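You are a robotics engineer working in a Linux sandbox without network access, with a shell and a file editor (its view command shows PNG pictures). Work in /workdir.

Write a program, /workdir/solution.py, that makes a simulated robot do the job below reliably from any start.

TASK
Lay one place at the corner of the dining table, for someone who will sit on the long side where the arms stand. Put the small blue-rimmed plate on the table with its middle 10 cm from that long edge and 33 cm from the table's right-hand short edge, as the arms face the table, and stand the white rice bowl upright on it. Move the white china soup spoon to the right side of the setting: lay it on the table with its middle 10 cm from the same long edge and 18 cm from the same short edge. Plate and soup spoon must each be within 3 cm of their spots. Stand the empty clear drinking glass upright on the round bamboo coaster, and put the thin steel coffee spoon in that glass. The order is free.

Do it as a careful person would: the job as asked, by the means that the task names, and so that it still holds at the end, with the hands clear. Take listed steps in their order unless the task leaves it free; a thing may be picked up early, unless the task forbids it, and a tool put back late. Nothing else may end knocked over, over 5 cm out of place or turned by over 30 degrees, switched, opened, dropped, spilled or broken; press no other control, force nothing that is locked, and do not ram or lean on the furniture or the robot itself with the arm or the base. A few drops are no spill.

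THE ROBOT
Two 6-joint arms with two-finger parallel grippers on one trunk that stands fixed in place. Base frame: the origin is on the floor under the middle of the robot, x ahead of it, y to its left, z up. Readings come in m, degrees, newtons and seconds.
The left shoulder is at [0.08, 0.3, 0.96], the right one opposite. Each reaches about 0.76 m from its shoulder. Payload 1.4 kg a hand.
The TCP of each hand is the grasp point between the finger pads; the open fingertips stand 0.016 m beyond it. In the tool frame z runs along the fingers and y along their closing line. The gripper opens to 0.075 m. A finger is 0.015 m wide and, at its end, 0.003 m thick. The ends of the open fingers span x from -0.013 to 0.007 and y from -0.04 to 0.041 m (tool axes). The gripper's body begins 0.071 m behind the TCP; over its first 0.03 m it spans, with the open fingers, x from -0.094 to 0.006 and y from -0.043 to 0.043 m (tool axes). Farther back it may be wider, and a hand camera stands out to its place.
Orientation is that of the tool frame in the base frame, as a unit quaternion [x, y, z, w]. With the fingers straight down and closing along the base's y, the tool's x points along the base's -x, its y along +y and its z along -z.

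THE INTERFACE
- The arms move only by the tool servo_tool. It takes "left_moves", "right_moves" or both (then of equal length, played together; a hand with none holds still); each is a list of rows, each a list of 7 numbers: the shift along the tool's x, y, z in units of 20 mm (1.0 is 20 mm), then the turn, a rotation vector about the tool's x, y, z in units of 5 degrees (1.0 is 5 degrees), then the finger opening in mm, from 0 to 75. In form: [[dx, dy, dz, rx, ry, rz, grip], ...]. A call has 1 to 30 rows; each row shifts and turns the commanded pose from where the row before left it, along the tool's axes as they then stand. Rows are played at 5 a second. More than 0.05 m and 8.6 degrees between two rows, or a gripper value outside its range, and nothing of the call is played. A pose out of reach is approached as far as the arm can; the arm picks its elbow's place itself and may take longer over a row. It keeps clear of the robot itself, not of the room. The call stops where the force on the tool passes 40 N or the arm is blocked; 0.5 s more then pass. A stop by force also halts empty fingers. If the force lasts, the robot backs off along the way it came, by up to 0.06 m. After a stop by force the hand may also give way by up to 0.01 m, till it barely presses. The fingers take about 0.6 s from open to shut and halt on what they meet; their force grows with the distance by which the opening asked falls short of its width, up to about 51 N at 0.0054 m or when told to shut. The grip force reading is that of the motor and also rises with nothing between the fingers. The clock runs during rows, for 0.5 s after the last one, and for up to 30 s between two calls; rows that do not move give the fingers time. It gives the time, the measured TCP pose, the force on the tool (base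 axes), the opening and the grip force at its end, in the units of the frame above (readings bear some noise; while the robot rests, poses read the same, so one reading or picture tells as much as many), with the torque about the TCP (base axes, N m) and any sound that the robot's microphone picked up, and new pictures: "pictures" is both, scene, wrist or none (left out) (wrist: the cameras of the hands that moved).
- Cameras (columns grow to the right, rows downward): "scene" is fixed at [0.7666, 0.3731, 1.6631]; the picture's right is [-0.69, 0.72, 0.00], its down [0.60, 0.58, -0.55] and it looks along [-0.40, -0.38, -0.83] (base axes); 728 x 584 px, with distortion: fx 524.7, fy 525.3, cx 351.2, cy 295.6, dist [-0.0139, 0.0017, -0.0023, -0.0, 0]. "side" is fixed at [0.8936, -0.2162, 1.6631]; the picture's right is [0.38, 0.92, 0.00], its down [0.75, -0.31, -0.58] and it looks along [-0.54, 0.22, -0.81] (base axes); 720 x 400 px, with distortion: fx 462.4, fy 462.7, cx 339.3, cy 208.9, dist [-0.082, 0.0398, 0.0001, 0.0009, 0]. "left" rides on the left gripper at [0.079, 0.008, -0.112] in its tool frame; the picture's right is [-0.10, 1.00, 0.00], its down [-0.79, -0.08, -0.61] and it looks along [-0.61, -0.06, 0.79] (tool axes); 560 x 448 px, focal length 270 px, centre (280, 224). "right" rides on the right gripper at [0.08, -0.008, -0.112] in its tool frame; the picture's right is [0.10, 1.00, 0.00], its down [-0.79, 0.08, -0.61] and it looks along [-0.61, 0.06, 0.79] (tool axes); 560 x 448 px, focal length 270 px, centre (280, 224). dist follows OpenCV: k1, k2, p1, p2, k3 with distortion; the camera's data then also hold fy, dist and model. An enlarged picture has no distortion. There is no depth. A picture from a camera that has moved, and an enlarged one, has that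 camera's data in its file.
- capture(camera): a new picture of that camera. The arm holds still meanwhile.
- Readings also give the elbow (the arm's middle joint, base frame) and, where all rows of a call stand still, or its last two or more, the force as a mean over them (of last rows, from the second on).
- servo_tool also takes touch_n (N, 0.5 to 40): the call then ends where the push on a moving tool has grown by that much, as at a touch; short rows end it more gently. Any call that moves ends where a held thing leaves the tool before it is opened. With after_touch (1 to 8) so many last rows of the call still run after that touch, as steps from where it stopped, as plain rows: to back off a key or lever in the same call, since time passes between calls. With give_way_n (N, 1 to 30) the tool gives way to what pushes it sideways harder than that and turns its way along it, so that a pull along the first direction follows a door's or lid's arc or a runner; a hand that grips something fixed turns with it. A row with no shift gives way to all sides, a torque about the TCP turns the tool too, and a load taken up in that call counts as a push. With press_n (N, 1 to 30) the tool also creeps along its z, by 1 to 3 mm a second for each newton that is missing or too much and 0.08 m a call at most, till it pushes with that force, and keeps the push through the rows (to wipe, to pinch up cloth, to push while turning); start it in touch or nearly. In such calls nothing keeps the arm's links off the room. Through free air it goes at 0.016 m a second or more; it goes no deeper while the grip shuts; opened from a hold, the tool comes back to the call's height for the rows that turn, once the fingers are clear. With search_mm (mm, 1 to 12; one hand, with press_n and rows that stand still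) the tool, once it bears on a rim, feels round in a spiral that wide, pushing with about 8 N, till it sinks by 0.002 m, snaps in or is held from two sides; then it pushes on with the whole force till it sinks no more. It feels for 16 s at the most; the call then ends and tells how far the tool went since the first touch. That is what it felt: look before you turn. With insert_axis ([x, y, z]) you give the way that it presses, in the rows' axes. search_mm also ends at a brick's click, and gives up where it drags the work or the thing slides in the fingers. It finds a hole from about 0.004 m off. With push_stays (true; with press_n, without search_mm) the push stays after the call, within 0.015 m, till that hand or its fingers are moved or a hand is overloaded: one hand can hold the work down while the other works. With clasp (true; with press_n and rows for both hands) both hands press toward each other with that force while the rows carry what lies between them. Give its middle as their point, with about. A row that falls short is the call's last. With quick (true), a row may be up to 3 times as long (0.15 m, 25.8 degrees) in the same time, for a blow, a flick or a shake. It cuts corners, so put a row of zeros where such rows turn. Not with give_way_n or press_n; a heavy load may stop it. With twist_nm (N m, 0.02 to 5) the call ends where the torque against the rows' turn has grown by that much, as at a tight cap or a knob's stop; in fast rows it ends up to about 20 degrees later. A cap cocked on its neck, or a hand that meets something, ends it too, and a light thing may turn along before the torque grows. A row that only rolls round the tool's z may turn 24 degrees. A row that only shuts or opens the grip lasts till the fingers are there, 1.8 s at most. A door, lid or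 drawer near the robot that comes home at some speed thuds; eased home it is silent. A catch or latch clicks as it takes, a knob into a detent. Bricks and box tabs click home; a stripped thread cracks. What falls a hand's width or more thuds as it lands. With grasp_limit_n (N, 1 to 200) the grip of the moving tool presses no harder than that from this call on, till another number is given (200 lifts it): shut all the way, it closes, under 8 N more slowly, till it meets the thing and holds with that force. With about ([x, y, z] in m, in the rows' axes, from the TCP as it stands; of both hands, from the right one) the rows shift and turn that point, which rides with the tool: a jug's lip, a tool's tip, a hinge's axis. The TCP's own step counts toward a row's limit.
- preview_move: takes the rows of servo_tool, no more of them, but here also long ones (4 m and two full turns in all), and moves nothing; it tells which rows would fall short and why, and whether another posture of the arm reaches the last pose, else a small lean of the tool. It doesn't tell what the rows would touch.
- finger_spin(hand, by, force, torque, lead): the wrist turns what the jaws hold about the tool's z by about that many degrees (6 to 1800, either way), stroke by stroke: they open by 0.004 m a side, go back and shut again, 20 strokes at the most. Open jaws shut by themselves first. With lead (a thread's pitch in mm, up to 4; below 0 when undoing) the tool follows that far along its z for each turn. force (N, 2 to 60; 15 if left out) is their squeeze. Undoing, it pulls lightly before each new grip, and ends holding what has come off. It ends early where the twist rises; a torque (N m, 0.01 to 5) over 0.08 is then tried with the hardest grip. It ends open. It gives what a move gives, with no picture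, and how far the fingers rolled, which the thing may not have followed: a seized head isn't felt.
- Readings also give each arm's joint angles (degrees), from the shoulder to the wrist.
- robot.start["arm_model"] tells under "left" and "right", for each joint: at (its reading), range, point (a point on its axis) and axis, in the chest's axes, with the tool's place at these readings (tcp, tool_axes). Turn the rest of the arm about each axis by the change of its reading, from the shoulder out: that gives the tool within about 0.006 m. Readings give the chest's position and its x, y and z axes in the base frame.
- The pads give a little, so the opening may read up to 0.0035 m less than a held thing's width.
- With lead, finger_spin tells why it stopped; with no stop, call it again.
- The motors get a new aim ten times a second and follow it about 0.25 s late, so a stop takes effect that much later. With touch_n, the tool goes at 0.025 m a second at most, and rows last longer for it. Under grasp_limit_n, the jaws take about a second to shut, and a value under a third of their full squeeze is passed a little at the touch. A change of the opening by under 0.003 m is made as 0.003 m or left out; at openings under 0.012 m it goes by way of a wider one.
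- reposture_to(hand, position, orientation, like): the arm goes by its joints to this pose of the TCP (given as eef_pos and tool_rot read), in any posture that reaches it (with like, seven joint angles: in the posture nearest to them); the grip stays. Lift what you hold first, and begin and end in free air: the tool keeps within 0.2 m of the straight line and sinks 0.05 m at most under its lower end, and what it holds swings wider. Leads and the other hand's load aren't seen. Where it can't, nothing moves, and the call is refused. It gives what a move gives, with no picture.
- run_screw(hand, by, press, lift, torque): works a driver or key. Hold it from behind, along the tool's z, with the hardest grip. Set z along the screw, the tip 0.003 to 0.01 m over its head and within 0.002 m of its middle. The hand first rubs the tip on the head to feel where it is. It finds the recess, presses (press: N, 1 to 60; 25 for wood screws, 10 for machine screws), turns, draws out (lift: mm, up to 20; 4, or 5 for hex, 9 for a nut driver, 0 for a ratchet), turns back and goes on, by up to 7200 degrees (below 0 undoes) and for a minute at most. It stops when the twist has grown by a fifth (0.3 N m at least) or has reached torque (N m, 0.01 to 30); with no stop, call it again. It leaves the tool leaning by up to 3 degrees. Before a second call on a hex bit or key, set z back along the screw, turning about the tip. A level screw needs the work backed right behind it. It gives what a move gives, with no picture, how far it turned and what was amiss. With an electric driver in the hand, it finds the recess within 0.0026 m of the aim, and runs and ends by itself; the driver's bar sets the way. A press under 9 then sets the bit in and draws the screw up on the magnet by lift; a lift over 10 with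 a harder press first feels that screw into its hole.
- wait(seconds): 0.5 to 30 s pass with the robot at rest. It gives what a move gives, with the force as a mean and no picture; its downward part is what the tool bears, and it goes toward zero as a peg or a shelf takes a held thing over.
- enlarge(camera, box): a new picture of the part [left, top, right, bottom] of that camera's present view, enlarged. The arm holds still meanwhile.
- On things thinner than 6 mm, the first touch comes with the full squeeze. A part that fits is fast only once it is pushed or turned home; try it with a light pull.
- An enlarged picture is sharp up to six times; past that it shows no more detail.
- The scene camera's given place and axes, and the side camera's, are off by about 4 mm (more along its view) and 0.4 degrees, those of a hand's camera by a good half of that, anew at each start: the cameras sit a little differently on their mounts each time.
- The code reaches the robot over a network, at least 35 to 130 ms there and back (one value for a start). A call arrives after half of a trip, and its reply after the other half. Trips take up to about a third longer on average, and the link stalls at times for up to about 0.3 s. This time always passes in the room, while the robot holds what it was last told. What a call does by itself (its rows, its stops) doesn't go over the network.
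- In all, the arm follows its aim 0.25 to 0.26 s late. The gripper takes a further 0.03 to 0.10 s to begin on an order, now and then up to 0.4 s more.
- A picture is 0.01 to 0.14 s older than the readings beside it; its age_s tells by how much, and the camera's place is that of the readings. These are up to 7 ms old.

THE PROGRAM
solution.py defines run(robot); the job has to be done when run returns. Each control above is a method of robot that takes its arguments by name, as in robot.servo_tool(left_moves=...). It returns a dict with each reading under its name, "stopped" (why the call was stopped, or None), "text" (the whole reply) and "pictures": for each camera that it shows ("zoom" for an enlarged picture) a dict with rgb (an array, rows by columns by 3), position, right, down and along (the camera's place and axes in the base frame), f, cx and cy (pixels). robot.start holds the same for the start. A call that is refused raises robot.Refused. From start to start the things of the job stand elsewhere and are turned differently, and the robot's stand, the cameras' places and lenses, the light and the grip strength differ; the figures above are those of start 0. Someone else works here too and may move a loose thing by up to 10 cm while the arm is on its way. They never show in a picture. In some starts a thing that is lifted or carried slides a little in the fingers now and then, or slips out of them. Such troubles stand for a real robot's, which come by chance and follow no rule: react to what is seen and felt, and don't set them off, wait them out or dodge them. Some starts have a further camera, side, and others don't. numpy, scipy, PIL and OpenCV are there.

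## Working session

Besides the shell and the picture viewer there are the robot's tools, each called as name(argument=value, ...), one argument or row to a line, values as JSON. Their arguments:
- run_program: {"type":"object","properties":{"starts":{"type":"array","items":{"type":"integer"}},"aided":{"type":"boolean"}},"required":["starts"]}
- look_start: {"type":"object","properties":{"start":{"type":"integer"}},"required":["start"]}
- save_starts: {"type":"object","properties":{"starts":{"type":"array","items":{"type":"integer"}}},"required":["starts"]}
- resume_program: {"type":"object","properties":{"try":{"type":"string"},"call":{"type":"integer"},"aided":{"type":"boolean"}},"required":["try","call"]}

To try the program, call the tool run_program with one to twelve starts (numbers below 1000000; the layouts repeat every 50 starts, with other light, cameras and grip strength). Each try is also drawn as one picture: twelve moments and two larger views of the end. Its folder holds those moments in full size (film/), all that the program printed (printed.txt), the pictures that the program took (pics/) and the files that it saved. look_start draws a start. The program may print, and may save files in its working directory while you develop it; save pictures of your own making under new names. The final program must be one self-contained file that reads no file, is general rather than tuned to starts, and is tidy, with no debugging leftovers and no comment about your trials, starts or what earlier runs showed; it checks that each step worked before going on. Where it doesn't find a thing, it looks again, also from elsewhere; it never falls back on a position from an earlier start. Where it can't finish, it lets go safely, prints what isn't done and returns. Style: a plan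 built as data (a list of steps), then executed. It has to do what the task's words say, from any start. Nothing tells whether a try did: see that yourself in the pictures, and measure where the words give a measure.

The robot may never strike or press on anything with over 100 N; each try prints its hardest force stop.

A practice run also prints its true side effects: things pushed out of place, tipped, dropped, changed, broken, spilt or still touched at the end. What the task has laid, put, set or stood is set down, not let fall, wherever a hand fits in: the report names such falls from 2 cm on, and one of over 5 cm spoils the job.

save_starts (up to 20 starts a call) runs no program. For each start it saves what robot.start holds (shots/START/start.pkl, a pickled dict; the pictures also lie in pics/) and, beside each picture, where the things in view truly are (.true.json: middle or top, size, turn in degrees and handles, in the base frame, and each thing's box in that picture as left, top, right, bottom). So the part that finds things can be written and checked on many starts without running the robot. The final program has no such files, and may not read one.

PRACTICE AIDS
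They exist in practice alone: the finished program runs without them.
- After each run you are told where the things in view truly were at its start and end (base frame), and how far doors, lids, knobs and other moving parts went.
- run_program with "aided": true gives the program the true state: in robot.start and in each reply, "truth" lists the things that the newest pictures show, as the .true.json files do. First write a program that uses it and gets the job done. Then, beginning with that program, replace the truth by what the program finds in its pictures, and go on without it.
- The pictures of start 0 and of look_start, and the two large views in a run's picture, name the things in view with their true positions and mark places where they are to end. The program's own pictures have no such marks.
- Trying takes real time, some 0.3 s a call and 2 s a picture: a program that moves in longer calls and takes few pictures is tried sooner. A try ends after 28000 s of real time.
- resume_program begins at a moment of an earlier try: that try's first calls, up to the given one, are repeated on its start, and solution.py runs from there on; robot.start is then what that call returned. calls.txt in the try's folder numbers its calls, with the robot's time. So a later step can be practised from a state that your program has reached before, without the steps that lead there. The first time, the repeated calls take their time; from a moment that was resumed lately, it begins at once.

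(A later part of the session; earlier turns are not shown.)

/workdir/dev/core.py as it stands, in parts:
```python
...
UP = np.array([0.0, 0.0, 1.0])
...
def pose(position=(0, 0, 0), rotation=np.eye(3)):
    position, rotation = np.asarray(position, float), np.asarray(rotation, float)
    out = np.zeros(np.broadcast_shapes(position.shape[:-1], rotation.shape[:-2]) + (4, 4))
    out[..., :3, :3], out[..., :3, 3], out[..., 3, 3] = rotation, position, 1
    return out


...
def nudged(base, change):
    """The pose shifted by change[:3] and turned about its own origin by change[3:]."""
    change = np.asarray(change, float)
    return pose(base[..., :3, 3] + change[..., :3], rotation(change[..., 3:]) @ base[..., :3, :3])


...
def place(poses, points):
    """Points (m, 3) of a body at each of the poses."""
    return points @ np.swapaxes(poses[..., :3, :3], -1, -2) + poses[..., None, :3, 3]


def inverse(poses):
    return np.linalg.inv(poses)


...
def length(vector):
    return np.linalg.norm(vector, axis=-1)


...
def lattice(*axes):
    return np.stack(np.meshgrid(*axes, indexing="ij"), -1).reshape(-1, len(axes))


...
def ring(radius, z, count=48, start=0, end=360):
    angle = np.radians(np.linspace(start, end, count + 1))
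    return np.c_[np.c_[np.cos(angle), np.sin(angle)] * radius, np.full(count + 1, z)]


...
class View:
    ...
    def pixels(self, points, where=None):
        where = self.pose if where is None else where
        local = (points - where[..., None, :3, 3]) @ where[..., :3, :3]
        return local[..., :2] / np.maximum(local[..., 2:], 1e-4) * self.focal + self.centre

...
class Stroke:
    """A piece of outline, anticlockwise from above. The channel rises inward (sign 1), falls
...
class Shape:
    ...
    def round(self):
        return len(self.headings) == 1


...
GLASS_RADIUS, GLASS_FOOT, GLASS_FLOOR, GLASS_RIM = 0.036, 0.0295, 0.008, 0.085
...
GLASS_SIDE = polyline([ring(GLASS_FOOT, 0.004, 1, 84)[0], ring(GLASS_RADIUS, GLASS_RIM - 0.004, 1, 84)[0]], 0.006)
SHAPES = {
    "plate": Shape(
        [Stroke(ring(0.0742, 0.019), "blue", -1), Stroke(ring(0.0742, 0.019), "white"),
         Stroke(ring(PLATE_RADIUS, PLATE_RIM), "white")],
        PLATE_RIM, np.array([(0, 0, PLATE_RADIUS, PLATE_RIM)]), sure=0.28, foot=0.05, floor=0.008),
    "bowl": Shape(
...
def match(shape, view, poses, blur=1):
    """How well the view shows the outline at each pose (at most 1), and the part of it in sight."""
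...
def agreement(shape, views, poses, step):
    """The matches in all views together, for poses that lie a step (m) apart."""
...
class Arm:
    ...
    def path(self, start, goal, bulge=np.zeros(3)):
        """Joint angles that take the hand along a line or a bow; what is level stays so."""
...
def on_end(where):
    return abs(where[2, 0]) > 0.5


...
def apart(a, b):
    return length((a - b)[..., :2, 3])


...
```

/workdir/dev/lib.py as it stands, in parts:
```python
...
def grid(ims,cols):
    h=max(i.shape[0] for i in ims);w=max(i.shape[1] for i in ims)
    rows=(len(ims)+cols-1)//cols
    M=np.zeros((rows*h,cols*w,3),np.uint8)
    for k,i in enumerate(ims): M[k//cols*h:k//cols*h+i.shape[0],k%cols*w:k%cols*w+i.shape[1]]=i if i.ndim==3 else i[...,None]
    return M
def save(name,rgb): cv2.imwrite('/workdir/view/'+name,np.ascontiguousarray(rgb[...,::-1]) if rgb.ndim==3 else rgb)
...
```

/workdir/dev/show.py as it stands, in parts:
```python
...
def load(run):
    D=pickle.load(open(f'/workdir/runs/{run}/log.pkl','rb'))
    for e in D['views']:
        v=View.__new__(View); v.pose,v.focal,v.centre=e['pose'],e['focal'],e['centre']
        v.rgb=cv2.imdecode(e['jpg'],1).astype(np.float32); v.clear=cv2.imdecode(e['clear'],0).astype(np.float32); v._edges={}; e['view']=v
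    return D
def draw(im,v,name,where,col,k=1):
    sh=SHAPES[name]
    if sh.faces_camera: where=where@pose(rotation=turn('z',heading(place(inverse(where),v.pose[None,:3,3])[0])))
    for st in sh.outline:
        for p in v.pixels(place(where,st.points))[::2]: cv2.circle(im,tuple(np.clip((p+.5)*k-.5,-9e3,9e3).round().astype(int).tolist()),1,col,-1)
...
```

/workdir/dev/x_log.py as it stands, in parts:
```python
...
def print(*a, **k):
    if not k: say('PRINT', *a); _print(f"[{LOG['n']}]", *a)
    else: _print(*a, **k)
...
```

```bash
cd /workdir && python dev/rep.py 019 | sed 's/ n[0-9]//g; s/   */ /g' | cut -c1-260
```

```text
019_start7 gl l w69 in(0 -0 -2) t0 end(0 -0) | co r w6 in(0 1 2) t78 end(11 1) | so l w11 in(-2 2 1) t0 end(-1 1) | pl l w3 in(-2 2 2) t4 end(-2 0) | bo r w8 in(1 5 1) t3 end(1 6)
 [ 89 101.8] TRUESLIDE coffee spoon _sent<grip<let_go [10.1 -1.8 11. ] w 25.8 true@89 [252. 370. 74.] yaw -151.0 tilt 54 foot 10
 [105 125.9] find coffee spoon None true@105 [252. 370. 74.] yaw -151.0 tilt 54 foot 10
 [115 140.7] STOPPED stopped in row 7 (left hand): the held thing left the tool; the commanded pose is now the measured one
 [115 140.7] PRINT stopped in row 7 (left hand): the held thing left the tool; the commanded pose is now the measured one
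 [116 141.9] TRUESLIDE soup spoon _sent<relax<let_go [14.4 1.4 21.3] w 0.0 true@116 [ 47. 546. 9.] yaw 90.0 tilt 0 foot 0
 [215 257.0] TRUESLIDE bowl _sent<go<take [-5.9 0.6 -0.6] w 7.6 true@215 [234. 184. 49.] yaw 91.0 tilt 3 foot 18
019_start20 gl l w69 in(-2 1 -3) t1 end(-1 3) | co l w6 in(-5 2 1) t83 end(13 -3) | so r w10 in(-2 1 -1) t1 end(-5 -2) | pl l w4 in(-2 0 4) t2 end(-5 0) | bo r w3 in(1 3 0) t5 end(7 -1)
 [ 28 43.0] TRUESLIDE glass _sent<go<take [ 5.1 -1. 0.4] w 69.1 true@28 [ 81. 123. 61.] yaw 45.0 tilt 1 foot 18
 [ 41 49.4] find coffee spoon None true@41 [103. 291. 5.] yaw 24.0 tilt 0 foot 0
 [ 67 91.0] TRUESLIDE coffee spoon _sent<go<follow_slide [-25.3 0.5 3. ] w 6.1 true@67 [ 81. 277. 22.] yaw 23.0 tilt 14 foot -1
 [ 67 91.0] SLIDE coffee spoon [ 0.4 -0.5 -0.3] -> [-25.3 0.5 3. ] best 1.64
 [ 72 96.3] TRUESLIDE coffee spoon _sent<go<follow_slide [ 2.8 -0.1 -5. ] w 6.1 true@72 [103. 352. 72.] yaw 41.0 tilt 15 foot 56
 [ 72 96.3] SLIDE coffee spoon [-24.5 0.2 3.5] -> [ 2.8 -0.1 -5. ] best 1.59
 [ 92 118.0] TRUESLIDE coffee spoon _sent<grip<let_go [ 3.5 -3.3 16.6] w 25.9 true@92 [247. 348. 75.] yaw 145.0 tilt 73 foot 6
 [108 141.8] find coffee spoon None true@108 [247. 348. 75.] yaw 145.0 tilt 73 foot 6
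019_start27 gl r w68 in(-2 -2 1) t1 end(-3 -3) | co l w6 in(-2 0 -1) t1 end(-0 0) | co r w6 in(-0 -1 1) t77 end(14 5) | so r w11 in(3 1 -2) t2 end(3 2) | pl l w3 in(-2 3 0) t3 end(1 1) | bo r w7 in(-1 -5 -1) t2 end(-1 -3)
 [ 26 38.0] confirm take<take<run glass NO [ 98.6 112.8 0. ] 0 [[0.16, 1.0]] true@26 [104. 112. 43.] yaw -62.0 tilt 0 foot 0
 [ 61 80.5] MOVED coffee spoon since 60 [13. 89. 0.] yaw -64.0 -63.0 tilt 0
 [ 64 80.5] confirm take<take<run coffee spoon NO [106.1 257.9 0. ] -66 [[0.02, 0.58], [0.03, 1.0], [0.09, 1.0]] true@64 [120. 351. 5.] yaw -63.0 tilt 0 foot 0
 [ 64 80.5] PRINT the coffee spoon is no longer in its place
 [ 68 88.4] confirm survey<run<run coffee spoon NO [111.7 259.1 0. ] -70 [[0.09, 1.0], [0.08, 1.0]] true@68 [120. 351. 5.] yaw -63.0 tilt 0 foot 0
 [147 190.6] TRUESLIDE coffee spoon _sent<grip<let_go [ 6.6 3.7 13.5] w 26.0 true@147 [247. 371. 75.] yaw -151.0 tilt 68 foot 7
 [163 215.6] find coffee spoon None true@163 [247. 371. 75.] yaw -151.0 tilt 68 foot 7
 [246 317.2] TRUESLIDE bowl _sent<go<take [-4.6 -2.5 0.4] w 7.6 true@246 [240. 136. 48.] yaw -179.0 tilt 2 foot 18
019_start29 gl l w67 in(-20 1 -27) t1 end(-8 2) | co l w6 in(0 -0 0) t78 end(11 -1) | so r w11 in(1 2 0) t0 end(1 2) | pl l w3 in(1 1 3) t4 end(-1 -1) | bo r w2 in(2 3 -2) t5 end(5 1)
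 [ 39 50.2] TRUESLIDE glass _sent<go<follow_slide [33.7 3. 2.4] w 67.2 true@39 [224. 367. 49.] yaw 134.0 tilt 0 foot 6
 [ 39 50.2] SLIDE glass [2.8 0.7 0.4] -> [33.7 3. 2.4] best 1.24
 [ 82 97.3] TRUESLIDE coffee spoon _sent<go<follow_slide [1.6 2. 8.3] w 5.9 true@82 [197. 387. 171.] yaw 121.0 tilt 79 foot 95
 [ 82 97.3] SLIDE coffee spoon [-0.8 0.1 -0.9] -> [1.6 2. 8.3] best 0.40
 [ 87 102.1] TRUESLIDE coffee spoon _sent<go<follow_slide [-0.4 -0.4 0. ] w 5.9 true@87 [241. 361. 199.] yaw 173.0 tilt 78 foot 124
 [ 87 102.1] SLIDE coffee spoon [2.2 2.7 9.4] -> [-0.4 -0.4 0. ] best 1.29
 [ 97 112.4] TRUESLIDE coffee spoon _sent<grip<let_go [10.4 -0.9 11.6] w 25.7 true@97 [252. 358. 74.] yaw 171.0 tilt 54 foot 10
 [113 135.7] find coffee spoon None true@113 [252. 358. 74.] yaw 171.0 tilt 54 foot 10
 [192 223.8] TRUESLIDE bowl _sent<go<take [-4.9 0. 1.1] w 2.9 true@192 [216. 169. 50.] yaw 11.0 tilt 2 foot 19
019_start30 gl l w68 in(3 -0 -3) t1 end(2 0) | co r w6 in(-1 2 -1) t77 end(12 6) | so r w11 in(0 1 -0) t1 end(1 1) | pl l w4 in(-2 -0 3) t2 end(-3 -4) | bo r w7 in(2 4 -4) t1 end(8 3)
 [ 27 41.4] TRUESLIDE glass _sent<go<take [ 2.8 -2.8 3.1] w 68.5 true@27 [108. 58. 61.] yaw -72.0 tilt 1 foot 18
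 [ 90 101.6] TRUESLIDE coffee spoon _sent<grip<let_go [12.7 4.4 14.1] w 25.7 true@90 [257. 359. 75.] yaw 171.0 tilt 68 foot 7
 [106 124.5] find coffee spoon None true@106 [257. 359. 75.] yaw 171.0 tilt 68 foot 7
 [108 132.2] MOVED china spoon since 107 [49. 43. 0.] yaw 90.0 86.0 tilt 0
 [111 132.2] confirm take<take<run soup spoon NO [ 41.1 465.6 0. ] 86 [[-0.0, 0.88], [0.02, 1.0], [0.04, 1.0]] true@111 [ 88. 514. 9.] yaw 86.0 tilt 0 foot 0
 [111 132.2] PRINT the soup spoon is no longer in its place
 [115 139.3] confirm survey<run<run soup spoon NO [ 39.9 461.5 0. ] 88 [[0.05, 1.0], [0.05, 1.0]] true@115 [ 88. 514. 9.] yaw 86.0 tilt 0 foot 0
019_start32 gl r w68 in(-3 2 1) t1 end(-3 3) | co r w6 in(-1 0 -0) t77 end(11 -1) | so l w11 in(-2 1 1) t1 end(0 1) | pl l w3 in(-2 1 3) t4 end(-3 -1) | bo r w3 in(-1 -4 0) t3 end(-1 -1)
 [ 86 99.9] TRUESLIDE coffee spoon _sent<grip<let_go [13.1 -0.4 9.9] w 25.8 true@86 [247. 368. 74.] yaw -145.0 tilt 54 foot 9
 [102 123.7] find coffee spoon None true@102 [247. 368. 74.] yaw -145.0 tilt 54 foot 9
019_start33 gl r w68 in(-2 1 0) t0 end(-4 1) | co r w6 in(8 -0 17) t79 end(14 4) | so l w11 in(2 1 1) t0 end(1 2) | so r w10 in(-2 1 -0) t0 end(-6 -1) | pl l w2 in(-1 2 2) t4 end(1 4) | bo r w4 in(-0 -4 1) t2 end(5 -2)
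 [ 73 87.1] TRUESLIDE coffee spoon _sent<go<follow_slide [-13.5 -0.2 -1.1] w 6.1 true@73 [ 87. 269. 55.] yaw -52.0 tilt 13 foot 47
 [ 73 87.1] SLIDE coffee spoon [-1.3 -0.3 -0.9] -> [-13.5 -0.2 -1.1] best 0.73
 [ 90 101.2] SLIDE coffee spoon [-12.9 -1.4 -1.4] -> [-17.6 0.6 1.6] best 0.53
 [103 115.2] TRUESLIDE coffee spoon _sent<grip<let_go [-14.5 2.3 20.7] w 25.9 true@103 [251. 371. 75.] yaw -149.0 tilt 74 foot 6
 [119 138.2] find coffee spoon None true@119 [251. 371. 75.] yaw -149.0 tilt 74 foot 6
019_start34 gl l w67 in(1 -3 -2) t1 end(3 2) | co r w6 in(-0 1 -0) t77 end(13 3) | so r w11 in(1 1 3) t1 end(1 -0) | pl l w4 in(-0 1 1) t2 end(-0 1) | bo r w8 in(1 4 2) t3 end(7 2)
 [ 97 112.1] TRUESLIDE coffee spoon _sent<grip<let_go [-5.7 -6.6 15.8] w 25.8 true@97 [258. 348. 75.] yaw 150.0 tilt 69 foot 6
 [113 137.3] find coffee spoon None true@113 [258. 348. 75.] yaw 150.0 tilt 69 foot 6
```

```bash
cd /workdir && sed -n '/^\[ 2[6-9]/,/^\[ 5[0-9]/p' runs/019_start29/log.txt | cut -c1-200 | sed 's/   */ /g' | head -40; echo; grep -E '^\[ (6[0-9]|7[0-2]) ' runs/019_start20/log.txt | cut -c1-200 | sed 's/   */ /g'
```

```text
[ 26 38.7] l grip 0 w 67.2 N 24.5 at [ 33.6 137.3 44.1]
[ 27 41.3] l go<take<take at [ 35.4 137.5 65.4] miss [ 2.2 -0.2 -1.6] [-0.2 -0.3 -0. ] w 67.2 F [-1.1, 0.4, -4.2]
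[ 28 41.3] l look 46 change [-0.8 -0.4 -1.6] [ 0.1 0.2 -0. ] sd [1.2 1.2 0.7]
[ 30 41.3] firm glass [ 3.7 -1.1 0.5] -> [ 3.8 -0.7 0.7] best 1.05
[ 31 44.7] l carry<put<run at [136.4 253.3 67.1] miss [-0.5 -0.7 -1.9] [ 0.1 -0.1 -0.5] w 67.2 F [0.2, -0.2, -3.4]
[ 32 44.7] l look 100 change [-1.5 -1. -1.2] [ 0.2 0.1 -0.1] sd [0.3 0.3 0.5]
[ 34 44.7] firm glass [ 4.5 -1.1 0.5] -> [ 3.9 -0.4 0.3] best 1.09
[ 35 47.8] l carry<put<run at [232.7 361. 76.7] miss [ 1.8 -1.2 4.5] [-0.4 -0.4 0.2] w 67.2 F [-8.5, 4.1, -0.1]
[ 36 47.8] l look 63 change [ 0. -1.2 -0.6] [ 0. 0.1 -0.1] sd [0.6 0.5 0.4]
[ 39 50.2] TRUESLIDE glass _sent<go<follow_slide [33.7 3. 2.4] w 67.2 true@39 [224. 367. 49.] yaw 134.0 tilt 0 foot 6
[ 39 50.2] l go<follow_slide<follow_slide at [218. 368. 51.4] miss [ 0.6 -0.8 -0.8] [-0.2 -0. 0.3] w 67.2 F [5.4, -3.0, -3.2]
[ 39 50.2] SLIDE glass [2.8 0.7 0.4] -> [33.7 3. 2.4] best 1.24
[ 40 51.4] l carry<put<run at [218.6 369. 51.2] miss [ 2.7 -2. 2.5] [-0.4 -0.8 -0.1] w 67.2 F [4.9, -2.3, -3.0]
[ 41 51.4] l look 63 change [-0.3 -1.1 -1. ] [-0. 0.2 -0.1] sd [0.7 0.6 0.3]
[ 43 51.4] firm glass [33.8 1.9 2.2] -> [33.7 2.2 1.8] best 1.14
[ 45 51.4] confirm notice_moves<put<run plate OK [225.2 614.5 0. ] 0 [[0.87, 1.0], [0.79, 1.0]] true@45 [225. 616. 11.] yaw 91.0 tilt 0 foot 0
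[ 45 51.4] confirm notice_moves<put<run bowl OK [216.7 164.7 0. ] 0 [[0.95, 1.0], [0.94, 1.0]] true@45 [218. 165. 28.] yaw 5.0 tilt 0 foot 0
[ 45 51.4] confirm notice_moves<put<run coaster OK [241.1 358.4 0. ] 0 [[0.57, 1.0], [0.41, 1.0]] true@45 [240. 360. 3.] yaw 0.0 tilt 0 foot 0
[ 45 51.4] confirm notice_moves<put<run soup spoon OK [ 22.9 574.5 0. ] 90 [[0.91, 1.0], [0.92, 1.0]] true@45 [ 23. 575. 9.] yaw 90.0 tilt 0 foot 0
[ 45 51.4] confirm notice_moves<put<run coffee spoon OK [ 57.2 278. 0. ] 86 [[0.93, 1.0], [0.83, 1.0]] true@45 [ 57. 278. 5.] yaw 86.0 tilt 0 foot 0
[ 46 53.3] l go<settle<put at [217.1 369.8 51.1] miss [ 1.2 -1.3 2.4] [-0.4 -0.5 -0. ] w 67.2 F [8.1, -5.7, -4.4]
[ 47 54.6] l go<settle<put at [216.4 370.5 50.5] miss [ 0.5 -0.6 1.7] [-0. -0.3 0.1] w 67.2 F [-1.2, 0.6, 0.3]
[ 48 56.4] l go<set_down<put at [227.7 364.3 49. ] miss [11.8 -6.7 27.3] [-1.9 -3.7 -0.1] w 67.2 F [-4.4, 1.8, 5.5]
[ 49 58.0] l press<set_down<put at [228.2 364. 50.7] miss [ 5.9 -3.3 10.5] [-1. -1.7 -0.1] w 67.1 F [-1.0, 0.8, -0.1]
[ 49 58.0] sank -1.8
[ 51 60.5] l grip 0.075 w 75.0 N 0.1 at [227.5 363.9 50.3]

[ 60 82.9] l go<take<take at [ 66.3 273.4 15.5] miss [ 1.2 -0.4 1.9] [ 0.3 -0.2 0.1] w 27.2 F [-5.8, 7.3, 1.2]
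[ 61 84.2] l grip 0 w 6.1 N 59.3 at [ 66.3 273.2 15.6]
[ 62 86.4] l go<take<take at [ 64.9 275.6 37. ] miss [-0.1 1.8 -4.6] [1. 0.3 0.1] w 6.1 F [0.6, -0.8, -2.1]
[ 63 87.6] l go<settle<take at [ 65.4 272. 41.1] miss [ 0.4 -1.9 -0.6] [-0.1 -0.2 -0.3] w 6.1 F [-1.5, 3.1, -1.3]
[ 64 87.6] l look 51 change [-0.3 -0. 0.1] [0. 0. 0.] sd [0.8 1.2 0.8]
[ 67 91.0] TRUESLIDE coffee spoon _sent<go<follow_slide [-25.3 0.5 3. ] w 6.1 true@67 [ 81. 277. 22.] yaw 23.0 tilt 14 foot -1
[ 67 91.0] l go<follow_slide<follow_slide at [ 47.6 263.5 41.6] miss [-0.8 -1.2 -0.2] [ 0.1 -0.1 -0.3] w 6.1 F [-6.6, 10.3, -1.4]
[ 67 91.0] SLIDE coffee spoon [ 0.4 -0.5 -0.3] -> [-25.3 0.5 3. ] best 1.64
[ 68 93.4] l carry<put<run at [ 56.9 315.6 77.1] miss [-0.5 -1.2 1.8] [-0.3 -0.3 0. ] w 6.1 F [3.1, -4.3, -0.8]
[ 69 93.4] l look 45 change [-0.6 -0.6 0. ] [-0.1 0.1 -0.1] sd [0.7 0.6 1.1]
[ 72 96.3] TRUESLIDE coffee spoon _sent<go<follow_slide [ 2.8 -0.1 -5. ] w 6.1 true@72 [103. 352. 72.] yaw 41.0 tilt 15 foot 56
[ 72 96.3] l go<follow_slide<follow_slide at [ 71.1 327.4 86. ] miss [-0.3 -2.8 4.3] [-0.7 -0.2 0. ] w 6.1 F [-6.3, 8.4, -1.0]
[ 72 96.3] SLIDE coffee spoon [-24.5 0.2 3.5] -> [ 2.8 -0.1 -5. ] best 1.59
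```

```bash
cd /workdir && python dev/show.py 019_start20 "64,66,69,71" 3 480
```

```text
(no output)
```

View /workdir/view/g.png

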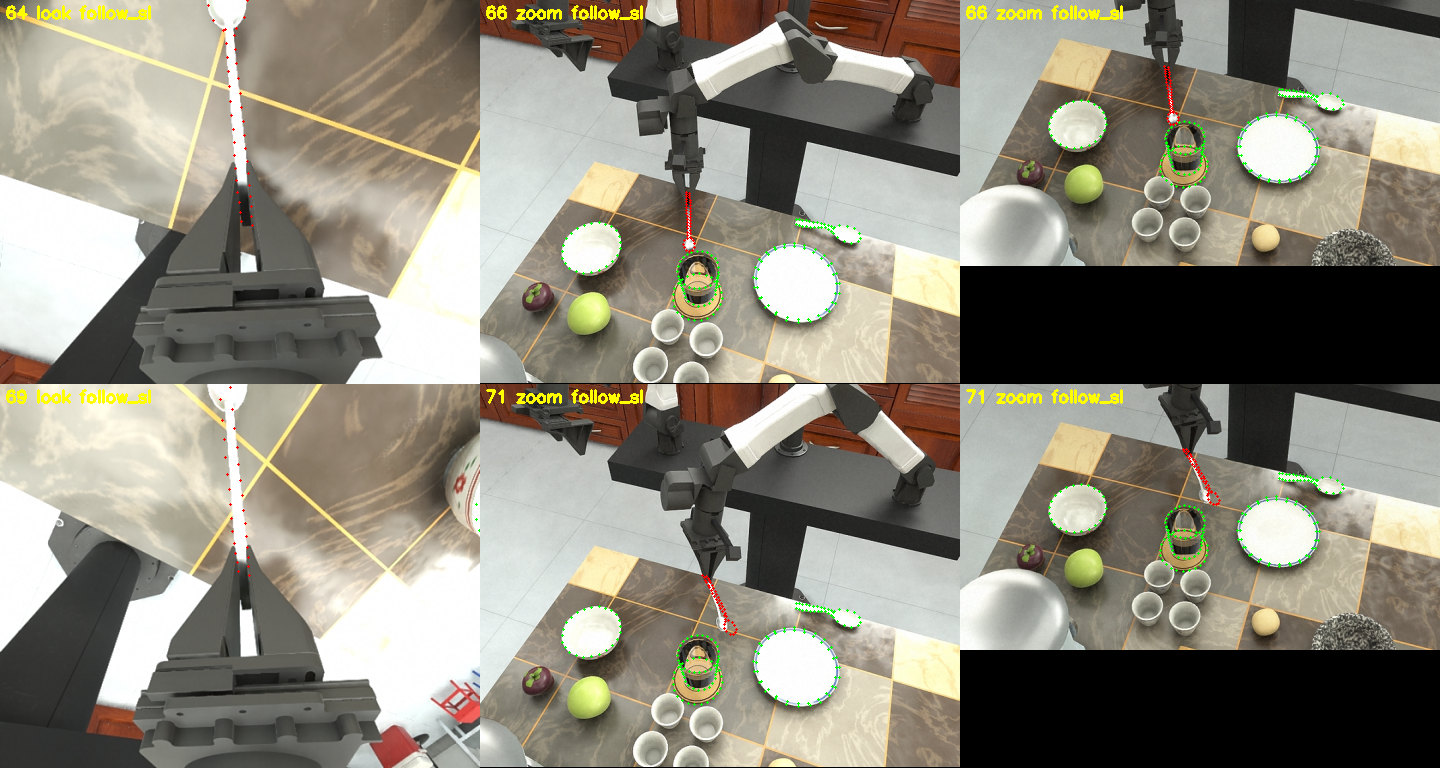

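```bash
cd /workdir && cat > /tmp/t8.py <<'EOF'
import sys; sys.path.insert(0,'/workdir/dev')
from show import *
np.set_printoptions(precision=2,suppress=True,linewidth=200)
D=load('019_start29'); E=[e for e in D['views'] if e['n'] in(36,38)]
T,(name,g),w=E[0]['hands']['left']; shape=SHAPES[name]
dx=np.arange(-15,16)*.003
for ry in(-4,0,4):
  for e in E:
    v=e['view']; S=[]
    for x in dx:
        ch=lattice([x],.0015*np.arange(-2,3),.002*np.arange(-1,3),[0],[np.radians(ry)],[0]); P=T@nudged(pose(),ch)@inverse(g)
        S.append(agreement(shape,[v],P,.0015).max())
    print(ry,(np.array(S)*100).round().astype(int))
ims=[]
for e in E:
    v=e['view']; im=v.rgb.astype(np.uint8).copy(); c=v.pixels(T[None,:3,3])[0].astype(int)
    if e['n']==38:
        k=3; im=cv2.resize(im,None,fx=k,fy=k); draw(im,v,name,T@nudged(pose(),[-.031,0,0,0,0,0])@inverse(g),(255,0,0),k); c=c*k; im=im[max(0,c[1]-220):c[1]+228,c[0]-280:c[0]+280]
    else: draw(im,v,name,T@nudged(pose(),[-.031,0,0,0,0,0])@inverse(g),(255,0,0))
    ims.append(im)
lib.save('g.png',lib.grid(ims,3))
EOF
python /tmp/t8.py
```

```text
-4 [11 14 22 25 26 25 23 21 18 16 14 10  9 11 13 10  9 10  0 -1 -3 -1  3  3 -1 -2  3  4  4  5  4]
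-4 [43 45 45 46 50 53 55 59 57 59 62 56 60 60 56 59 60 56 57 59 60 54 46 46 45 41 37 35 31 28 28]
-4 [50 51 50 49 49 50 50 50 49 49 49 49 49 49 51 51 50 51 50 50 51 51 52 51 50 49 48 47 47 47 46]
0 [17 21 25 26 25 24 19 16 16 10  8  8 11 15 13 11 10  9  4 -2 -4  0  4  2 -3 -2  2  5  3  6  3]
0 [38 42 44 44 48 55 60 54 58 60 58 58 56 58 56 53 56 58 59 64 62 63 66 61 54 53 51 46 38 34 31]
0 [49 51 52 54 54 53 51 50 52 53 53 50 50 52 53 54 55 53 53 54 55 56 55 53 53 54 55 55 54 52 51]
4 [20 22 24 25 23 21 16 11 10  8  6 11 10 15 14 13 14 11 11 -2 -1  1  4  0 -3  0  5  6  3  3  2]
4 [35 41 44 47 45 46 47 46 55 64 64 60 61 59 53 53 52 54 56 58 57 59 59 59 58 55 54 57 53 48 40]
4 [45 47 48 48 49 51 52 51 53 52 50 47 49 52 53 53 52 51 52 52 53 53 54 53 53 53 54 53 52 51 50]
```

View /workdir/view/g.png

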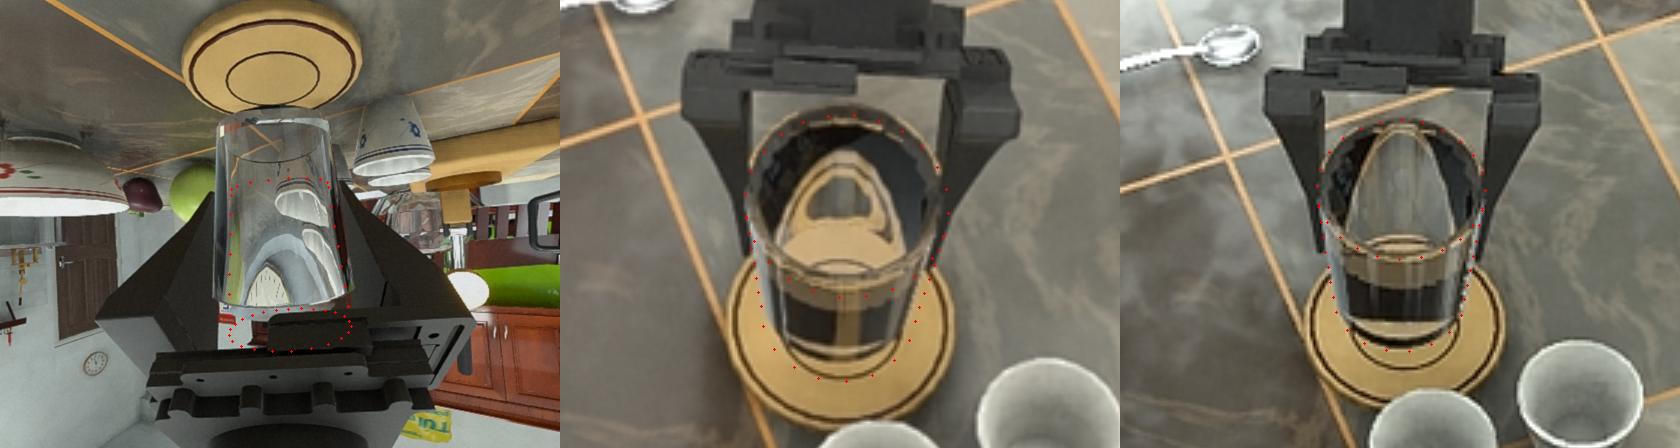

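```bash
cd /workdir && cat > /tmp/t9.py <<'EOF'
import re,glob,numpy as np
R={}
for f in sorted(glob.glob('/workdir/runs/0*/log.txt')):
    run=f.split('/')[-2]
    if run[:3] not in('008','009','010','015','019'): continue
    name=None; ws=None
    for l in open(f):
        m=re.search(r'PLAN (.*?) (left|right) cost',l)
        if m: name=m[1]
        m=re.search(r' grip 0 w ([\d.]+)',l)
        if m: ws=[float(m[1])]; continue
        if ws is not None:
            if 'set_down' in l or 'let_go' in l or ' grip 0.' in l: R.setdefault(name,[]).append((run,ws)); ws=None; continue
            m=re.search(r'\] w ([\d.]+) F',l)
            if m: ws.append(float(m[1]))
for k,r in R.items():
    d=[(round(max(abs(np.array(w)-w[0])),1),round(max(abs(np.array(w[1:])-w[1])),1) if len(w)>1 else 0,run,w) for run,w in r]
    print(k,len(d),'since grip',np.percentile([x[0] for x in d],[50,90]),'since lift',np.percentile([x[1] for x in d],[50,90]))
    for x in sorted(d)[-4:]: print('     ',x[2],x[3])
EOF
python /tmp/t9.py; grep -h "grip 0 " runs/010_start20/log.txt | head -1;  grep -E '^\[ (2[5-9]|3[0-5]) ' runs/010_start20/log.txt | cut -c1-150 | grep " w "
```

```text
glass 43 since grip [0.  0.6] since lift [0.  0.6]
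      009_start7 [68.9, 68.9, 68.0]
      015_start29 [67.0, 67.0, 65.7, 65.7, 65.7]
      015_start30 [67.3, 67.3, 66.0]
      015_start21 [67.3, 67.3, 65.4]
coffee spoon 48 since grip [0. 0.] since lift [0. 0.]
      019_start32 [5.9, 5.9, 5.9, 5.9, 5.9]
      019_start33 [6.1, 6.1, 6.1, 6.1, 6.1, 6.1, 6.1, 6.1, 6.1, 6.1, 6.1]
      019_start34 [5.9, 5.9, 5.9, 5.9, 5.9, 5.9, 5.9, 5.9]
      019_start7 [5.9, 5.9, 5.9, 5.9, 5.9, 5.9]
soup spoon 44 since grip [0.   0.14] since lift [0. 0.]
      019_start27 [11.0, 11.2, 11.0, 11.0, 11.0, 11.0]
      009_start7 [11.2, 11.2, 10.9]
      010_start12 [11.1, 11.0, 11.4]
      015_start31 [11.6, 11.6, 11.2, 11.2, 11.2]
plate 46 since grip [0.   0.45] since lift [0.   0.45]
      019_start30 [4.3, 4.3, 4.3, 3.7, 3.7, 3.7, 3.7]
      019_start29 [3.9, 3.9, 3.9, 3.2, 3.2]
      015_start25 [4.3, 4.3, 3.4]
      015_start29 [3.8, 3.8, 2.9, 2.9]
bowl 40 since grip [0.   0.42] since lift [0.   0.33]
      019_start29 [2.9, 2.9, 2.9, 2.3, 2.3, 2.3]
      015_start30 [6.8, 6.8, 6.8, 5.9, 5.9, 5.9]
      015_start25 [5.9, 5.9, 5.9, 3.4, 3.4]
      010_start19 [7.2, 7.2, 10.6, 6.7, 6.7]
[ 30  45.7] l grip 0 w 69.4 N 23.0 at [ 80.2 125.9  49.3]
[ 25  39.2] l go<settle<take at [ 59.5 153.4  65.2] miss [-0.7  1.2 -3.8] [0.2 0.2 0.1] w 74.9 F [2.9, -5.6, -1.2]
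[ 26  40.4] l go<settle<take at [ 59.6 153.7  65.4] miss [-0.6  1.5 -3.6] [ 0.4  0.1 -0.1] w 74.9 F [-0.8, 0.5, -2.0]
[ 27  41.6] l go<settle<take at [ 58.4 152.9  66.8] miss [-1.7  0.7 -2.2] [ 0.4  0.2 -0.3] w 74.9 F [-0.3, 0.3, -2.0]
[ 29  44.3] l go<take<take at [ 79.7 126.   48.8] miss [ 0.7 -0.1  6.8] [-0.5 -0.3  0.1] w 74.9 F [-5.8, 8.0, 0.7]
[ 30  45.7] l grip 0 w 69.4 N 23.0 at [ 80.2 125.9  49.3]
[ 31  48.3] l go<take<take at [ 78.6 124.7  68.9] miss [-0.5 -1.4  1.9] [-0.7 -0.1 -0.1] w 69.4 F [-3.5, 5.4, -3.6]
[ 32  52.6] l travel<put<run at [228.1 363.6  74.8] miss [0.  0.4 1.8] [-0.5 -0.3  0.2] w 69.4 F [-4.5, 2.8, -2.8]
```

```bash
cd /workdir && cat > dev/t_inhand.py <<'EOF'
"""collects in-hand views: python dev/t_inhand.py RUNS -> /tmp/inhand_<thing>.pkl"""
import sys,glob,time,copy; sys.path.insert(0,'/workdir/dev')
from show import *
np.set_printoptions(precision=2,suppress=True,linewidth=200)
N={'plate':'small plate','bowl':'child rice bowl','coaster':'bamboo coaster','glass':'juice glass','soup spoon':'china spoon','coffee spoon':'coffee spoon'}
H={'plate':.0113,'bowl':.028,'glass':.0427,'soup spoon':.009,'coffee spoon':.005}
def cases(pats):
    for pat in pats:
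        for run in sorted(glob.glob(f'/workdir/runs/{pat}*')):
            run=run.split('/')[-1]; D=load(run); c=np.r_[D['corner'],.76]; V=D['views']
            for i,e in enumerate(V):
                if not(e['tag'].startswith('look') and any(k in e['tag'] for k in('put','check_hold','follow_slide'))): continue
                zs=[z for z in V[i+1:i+3] if z['tag'].startswith('zoom')]
                for side,(T,ld,w) in e['hands'].items():
                    if ld and zs: yield run,e['n'],ld[0],T,ld[1],[e['view']]+[z['view'] for z in zs],np.array(zs[-1]['truth'][N[ld[0]]]['centre'])-c
def stored(name):
    for run,n,name,T,g,views,true in pickle.load(open(f'/tmp/inhand_{name[:2]}.pkl','rb')):
        for v in views: v.rgb=cv2.imdecode(v.rgb,1).astype(np.float32); v.clear=cv2.imdecode(v.clear,0).astype(np.float32); v._edges={}
        yield run,n,name,T,g,views,true
        for v in views: v.rgb=v.clear=v._edges=None
if __name__=='__main__':
    keep={}
    for run,n,name,T,g,views,true in cases(sys.argv[1:]):
        for v in views: v.rgb=cv2.imencode('.png',v.rgb.astype(np.uint8))[1]; v.clear=cv2.imencode('.png',v.clear.astype(np.uint8))[1]
        keep.setdefault(name,[]).append((run,n,name,T,g,views,true))
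    for name,k in keep.items(): pickle.dump(k,open(f'/tmp/inhand_{name[:2]}.pkl','wb')); print(name,len(k))
EOF
rm -f /tmp/inhand.pkl; python dev/t_inhand.py 009 010 015 019 && cat > /tmp/t10.py <<'EOF'
import sys; sys.path.insert(0,'/workdir/dev')
from t_inhand import *
ims=[]
for k,(run,n,name,T,g,views,true) in enumerate(stored('glass')):
    if k%5 and 'start27' not in run or run.startswith('019_start27'): continue
    v=views[0]; im=(v.rgb*(.6+.4*v.clear[...,None])).astype(np.uint8)
    draw(im,v,name,T@inverse(g),(255,0,0)); im=im[30:380,150:410].copy(); cv2.putText(im,f'{run[1:3]}_{run[9:]} {n}',(3,14),0,.5,(255,255,0),1); ims.append(im)
lib.save('g.png',lib.grid(ims[:14],7))
EOF
python /tmp/t10.py
```

```text
glass 64
coffee spoon 81
soup spoon 63
plate 66
bowl 68
```

View /workdir/view/g.png

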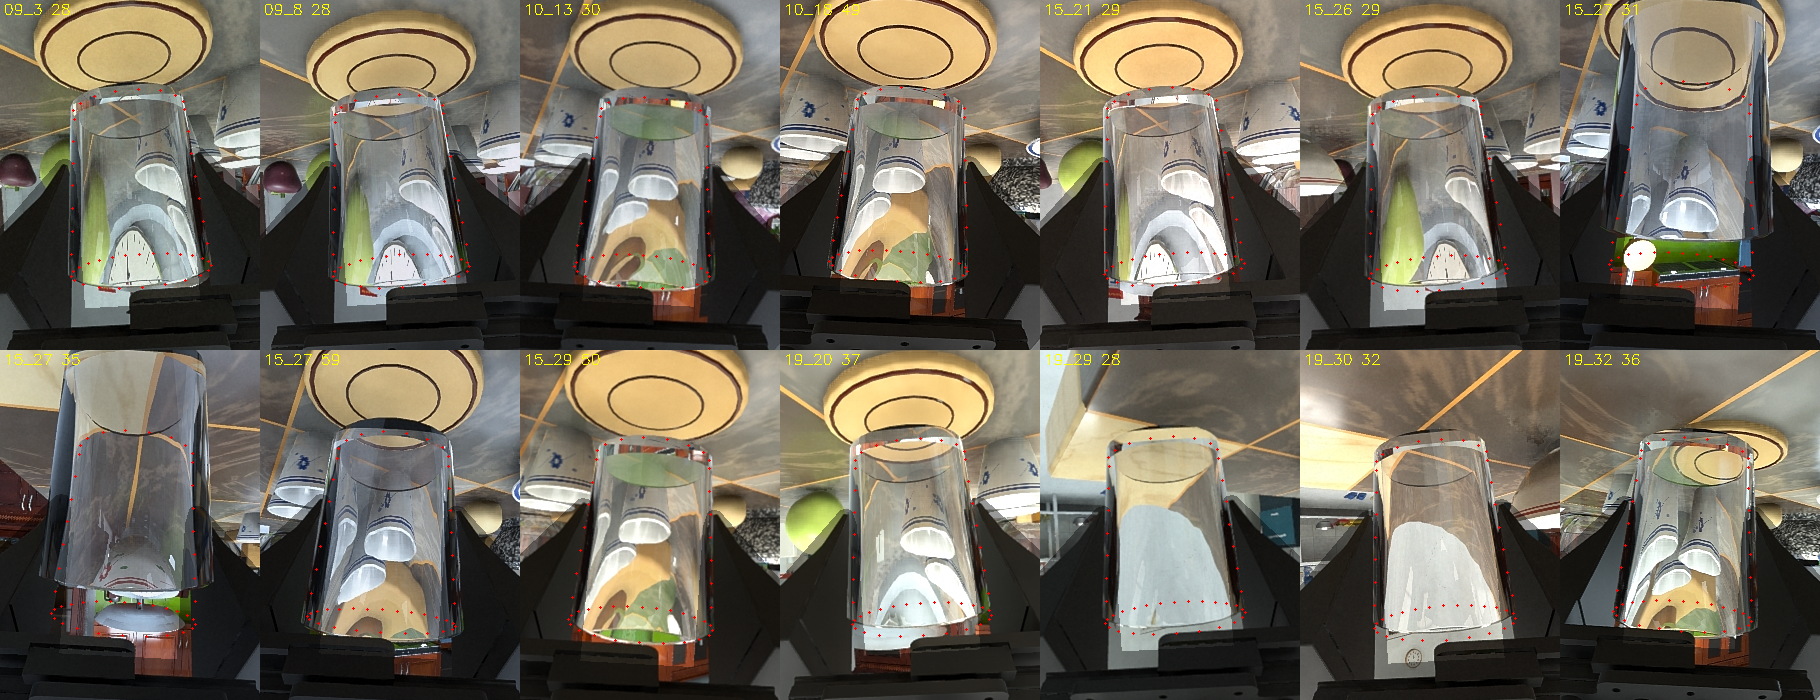

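```bash
cd /workdir && cat > /tmp/t11.py <<'EOF'
import sys; sys.path.insert(0,'/workdir/dev')
from t_inhand import *
from dataclasses import replace
G=SHAPES['glass']
foot=ring(GLASS_FOOT,0,16,-60,60); rim=ring(GLASS_RADIUS,GLASS_RIM,10,-28,28); side=GLASS_SIDE[:7]
def S(*parts,c=4.): return replace(G,outline=[Stroke(p,'grey',0,w) for p,w in parts],contrast=c)
V={'old':G,'fr':S((foot,1),(rim,1)),'fr2':S((foot,1),(rim,1),c=2.),'frs':S((foot,1),(rim,1),(side,.5),(side*[1,-1,1],.5),c=2.)}
for r,z in((.027,.008),(.027,.011),(.029,.008)): V[f'frf{r}{z}']=S((foot,1),(rim,1),(ring(r,z,12,130,230),1),c=2.)
ch=lattice(np.arange(-30,31)*.0015,[-.003,0,.003],np.arange(-2,4)*.002,[0],np.radians([-3,0,3]),[0])
R={}
for run,n,name,T,g,views,true in stored('glass'):
    P=T@nudged(pose(),ch)@inverse(g); err=length(place(P,H[name]*UP[None])[:,0]-true)*1e3
    for k,sh in V.items():
        for b in(1,2):
            s=match(sh,views[0],P,b)[0]; R.setdefault((k,b),[]).append((s[err<6].max(),s[err>14].max(),err[s.argmax()]))
for k,r in R.items():
    r=np.array(r); print(k,'good',np.percentile(r[:,0],[0,10,50]),'bad',np.percentile(r[:,1],[50,90,100]),'diff',np.sort(r[:,0]-r[:,1])[[0,1,2,3,5,8,32]],'err',np.sort(r[:,2])[[32,-3,-1]])
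EOF
python /tmp/t11.py
```

```text
('old', 1) good [0.13 0.16 0.19] bad [0.28 0.34 0.38] diff [-0.19 -0.19 -0.18 -0.17 -0.16 -0.15 -0.09] err [35.56 45.13 48.08]
('old', 2) good [0.12 0.15 0.18] bad [0.29 0.34 0.39] diff [-0.23 -0.21 -0.2  -0.19 -0.19 -0.15 -0.11] err [36.51 45.13 46.6 ]
('fr', 1) good [0.48 0.57 0.66] bad [0.42 0.53 0.72] diff [-0.04  0.02  0.05  0.05  0.08  0.13  0.27] err [ 3.32 12.82 16.68]
('fr', 2) good [0.43 0.53 0.63] bad [0.41 0.57 0.7 ] diff [0.01 0.03 0.05 0.05 0.06 0.1  0.22] err [ 4.2  10.61 12.55]
('fr2', 1) good [0.56 0.61 0.71] bad [0.47 0.57 0.75] diff [-0.01  0.01  0.07  0.08  0.08  0.12  0.27] err [ 3.16 12.82 16.68]
('fr2', 2) good [0.51 0.6  0.71] bad [0.47 0.62 0.75] diff [-0.    0.03  0.05  0.06  0.07  0.11  0.25] err [ 4.2  10.46 13.01]
('frs', 1) good [0.49 0.55 0.61] bad [0.47 0.54 0.6 ] diff [0.02 0.03 0.03 0.04 0.06 0.08 0.15] err [ 4.27 11.6  12.11]
('frs', 2) good [0.46 0.53 0.61] bad [0.46 0.57 0.64] diff [0.03 0.04 0.04 0.04 0.05 0.07 0.13] err [ 5.47 13.08 13.58]
('frf0.0270.008', 1) good [0.52 0.58 0.67] bad [0.51 0.57 0.67] diff [-0.12 -0.01  0.05  0.06  0.07  0.08  0.2 ] err [ 2.46  9.6  17.7 ]
('frf0.0270.008', 2) good [0.47 0.56 0.63] bad [0.52 0.6  0.68] diff [-0.07 -0.06 -0.06 -0.04  0.    0.02  0.13] err [ 3.74 32.79 33.96]
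('frf0.0270.011', 1) good [0.5  0.57 0.65] bad [0.47 0.54 0.65] diff [-0.04  0.03  0.04  0.08  0.09  0.11  0.21] err [ 2.5   7.2  16.68]
('frf0.0270.011', 2) good [0.42 0.55 0.64] bad [0.48 0.56 0.67] diff [-0.08 -0.02 -0.02 -0.02  0.03  0.04  0.16] err [ 3.25 16.42 33.16]
('frf0.0290.008', 1) good [0.53 0.57 0.65] bad [0.49 0.56 0.67] diff [-0.11 -0.01  0.    0.03  0.05  0.07  0.2 ] err [ 2.14  8.95 17.7 ]
('frf0.0290.008', 2) good [0.48 0.54 0.63] bad [0.51 0.58 0.71] diff [-0.12 -0.09 -0.06 -0.05 -0.    0.03  0.15] err [ 2.86 30.84 33.07]
```

```bash
cd /workdir && cat > /tmp/t12.py <<'EOF'
import sys; sys.path.insert(0,'/workdir/dev')
from t_inhand import *
from dataclasses import replace
foot=ring(GLASS_FOOT,0,16,-60,60); rim=ring(GLASS_RADIUS,GLASS_RIM,10,-28,28)
HELD=dict(SHAPES,glass=replace(SHAPES['glass'],outline=[Stroke(foot,'grey',0),Stroke(rim,'grey',0)]))
ch=lattice(np.arange(-22,23)*.002,[-.002,0,.002],np.arange(-1,3)*.002,[0],np.radians([-3,0,3]),[0])
rng=np.random.default_rng(0)
for nm in('glass','plate','bowl','soup spoon','coffee spoon'):
    R={}
    for run,n,name,T,g,views,true in stored(nm):
        P=T@nudged(pose(),ch)@inverse(g); err=length(place(P,H[name]*UP[None])[:,0]-true)*1e3
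        if err.min()>5 or (run,n) in(('019_start20',69),) or (run=='019_start33' and nm[0]=='c' and n>72): continue
        x0=ch[err.argmin(),0]
        S=[match(HELD[name],v,P,2 if k==0 and nm!='glass' else 1)[0] for k,v in enumerate(views)]
        for key,s in(('wrist',S[0]),('all',sum(S))):
            near=s[np.abs(ch[:,0]-x0)<.0085].max(); row=[near,s.max()-near]
            for d in(.02,.03):
                c=x0+rng.choice([-1,1])*d; m=np.abs(ch[:,0]-c)<.0085
                if not m.any(): m=np.abs(ch[:,0]-(2*x0-c))<.0085
                row.append(s.max()-s[m].max())
            R.setdefault(key+('^' if on_end(T@inverse(g)) else ''),[]).append(row)
    for k,r in R.items():
        r=np.array(r); print(nm,k,len(r),'true',np.percentile(r[:,0],[0,50]),'false margin',np.sort(r[:,1])[-4:],'slid20',np.percentile(r[:,2],[0,10,50]),'slid30',np.percentile(r[:,3],[0,10,50]))
EOF
python /tmp/t12.py
```

```text
glass wrist 64 true [0.51 0.66] false margin [0.04 0.07 0.08 0.1 ] slid20 [0.14 0.22 0.39] slid30 [0.   0.24 0.4 ]
glass all 64 true [0.88 1.81] false margin [0. 0. 0. 0.] slid20 [0.3  0.5  0.77] slid30 [0.09 0.67 1.01]
plate wrist 66 true [0.19 0.32] false margin [0.   0.   0.02 0.03] slid20 [0.   0.04 0.1 ] slid30 [0.01 0.05 0.14]
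plate all 66 true [0.99 1.49] false margin [0. 0. 0. 0.] slid20 [0.3  0.51 0.81] slid30 [0.8  0.95 1.11]
bowl wrist 68 true [0.43 0.52] false margin [0. 0. 0. 0.] slid20 [0.12 0.21 0.27] slid30 [0.28 0.37 0.41]
bowl all 68 true [0.82 1.46] false margin [0. 0. 0. 0.] slid20 [0.59 0.79 1.16] slid30 [0.51 1.04 1.24]
soup spoon wrist 63 true [0.19 0.29] false margin [0. 0. 0. 0.] slid20 [0.05 0.06 0.09] slid30 [0.04 0.1  0.15]
soup spoon all 63 true [0.39 1.35] false margin [0. 0. 0. 0.] slid20 [0.04 0.31 0.58] slid30 [0.26 0.52 0.8 ]
coffee spoon wrist^ 49 true [-0.01  0.18] false margin [0.09 0.11 0.12 0.15] slid20 [0.   0.   0.02] slid30 [0.   0.   0.03]
coffee spoon all^ 49 true [0.2  0.58] false margin [0.27 0.3  0.42 0.46] slid20 [0.   0.02 0.14] slid30 [0.   0.02 0.22]
coffee spoon wrist 26 true [-0.01  0.15] false margin [0.   0.   0.01 0.01] slid20 [0.   0.01 0.05] slid30 [0.   0.   0.08]
coffee spoon all 26 true [0.37 1.06] false margin [0.   0.   0.05 0.06] slid20 [0.   0.1  0.32] slid30 [0.11 0.23 0.56]
```

```bash
cd /workdir && cat > /tmp/t13.py <<'EOF'
import sys; sys.path.insert(0,'/workdir/dev')
from t_inhand import *
from dataclasses import replace
cs=SHAPES['coffee spoon']
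VAR={'w':cs,'g4':replace(cs,outline=[replace(s,channel='grey',sign=0) for s in cs.outline],contrast=4.),'g8':replace(cs,outline=[replace(s,channel='grey',sign=0) for s in cs.outline],contrast=8.)}
ch=lattice(np.arange(-1,2)*.003,np.arange(-2,3)*.0015,np.arange(-1,3)*.002,[0],np.radians(np.arange(-24,25,1.5)),[0]); ry=np.degrees(ch[:,4])
R={}
for run,n,name,T,g,views,true in stored('coffee spoon'):
    w=T@inverse(g)
    if not on_end(w) or length(place(w,H[name]*UP[None])[0]-true)>.006: continue
    P=T@nudged(pose(),ch)@inverse(g); hover=apart(w,pose([.24,.36,0]))<.03
    for k,sh in VAR.items():
        S=[match(sh,v,P,2 if i==0 else 1)[0] for i,v in enumerate(views)]
        for key,s in(('all',sum(S)),('fixed',S[1]+S[2])):
            near=s[np.abs(ry)<4.6].max(); R.setdefault((k,key,hover),[]).append([near,s.max()-near]+[s.max()-s[np.abs(ry-c)<4.6].max() for c in(-15,15)])
for k,r in R.items():
    r=np.array(r); print(k,len(r),'true',np.percentile(r[:,0],[0,10,50]),'false',np.sort(r[:,1])[-4:],'rot',np.percentile(r[:,2:],[0,10,25,50]))
EOF
python /tmp/t13.py
```

```text
('w', 'all', np.True_) 36 true [0.26 0.34 0.62] false [0.01 0.03 0.06 0.11] rot [0.   0.1  0.21 0.35]
('w', 'fixed', np.True_) 36 true [0.2  0.34 0.53] false [0.   0.01 0.03 0.06] rot [0.   0.11 0.21 0.36]
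('g4', 'all', np.True_) 36 true [0.51 0.67 0.96] false [0. 0. 0. 0.] rot [0.05 0.24 0.33 0.44]
('g4', 'fixed', np.True_) 36 true [0.39 0.5  0.76] false [0.   0.   0.04 0.05] rot [0.   0.2  0.3  0.43]
('g8', 'all', np.True_) 36 true [0.37 0.5  0.77] false [0.   0.   0.   0.01] rot [0.   0.19 0.28 0.36]
('g8', 'fixed', np.True_) 36 true [0.25 0.38 0.62] false [0.   0.   0.01 0.07] rot [0.   0.17 0.24 0.32]
('w', 'all', np.False_) 11 true [0.19 0.26 0.32] false [0.04 0.05 0.06 0.16] rot [0.   0.02 0.06 0.15]
('w', 'fixed', np.False_) 11 true [0.07 0.17 0.3 ] false [0.01 0.02 0.05 0.13] rot [0.   0.03 0.05 0.16]
('g4', 'all', np.False_) 11 true [0.57 0.68 0.87] false [0.   0.   0.   0.01] rot [0.   0.21 0.27 0.38]
('g4', 'fixed', np.False_) 11 true [0.43 0.53 0.71] false [0.   0.   0.03 0.09] rot [0.   0.09 0.24 0.34]
('g8', 'all', np.False_) 11 true [0.44 0.46 0.66] false [0.   0.   0.   0.08] rot [0.   0.13 0.21 0.31]
('g8', 'fixed', np.False_) 11 true [0.34 0.36 0.53] false [0.   0.   0.01 0.11] rot [0.   0.07 0.17 0.27]
```

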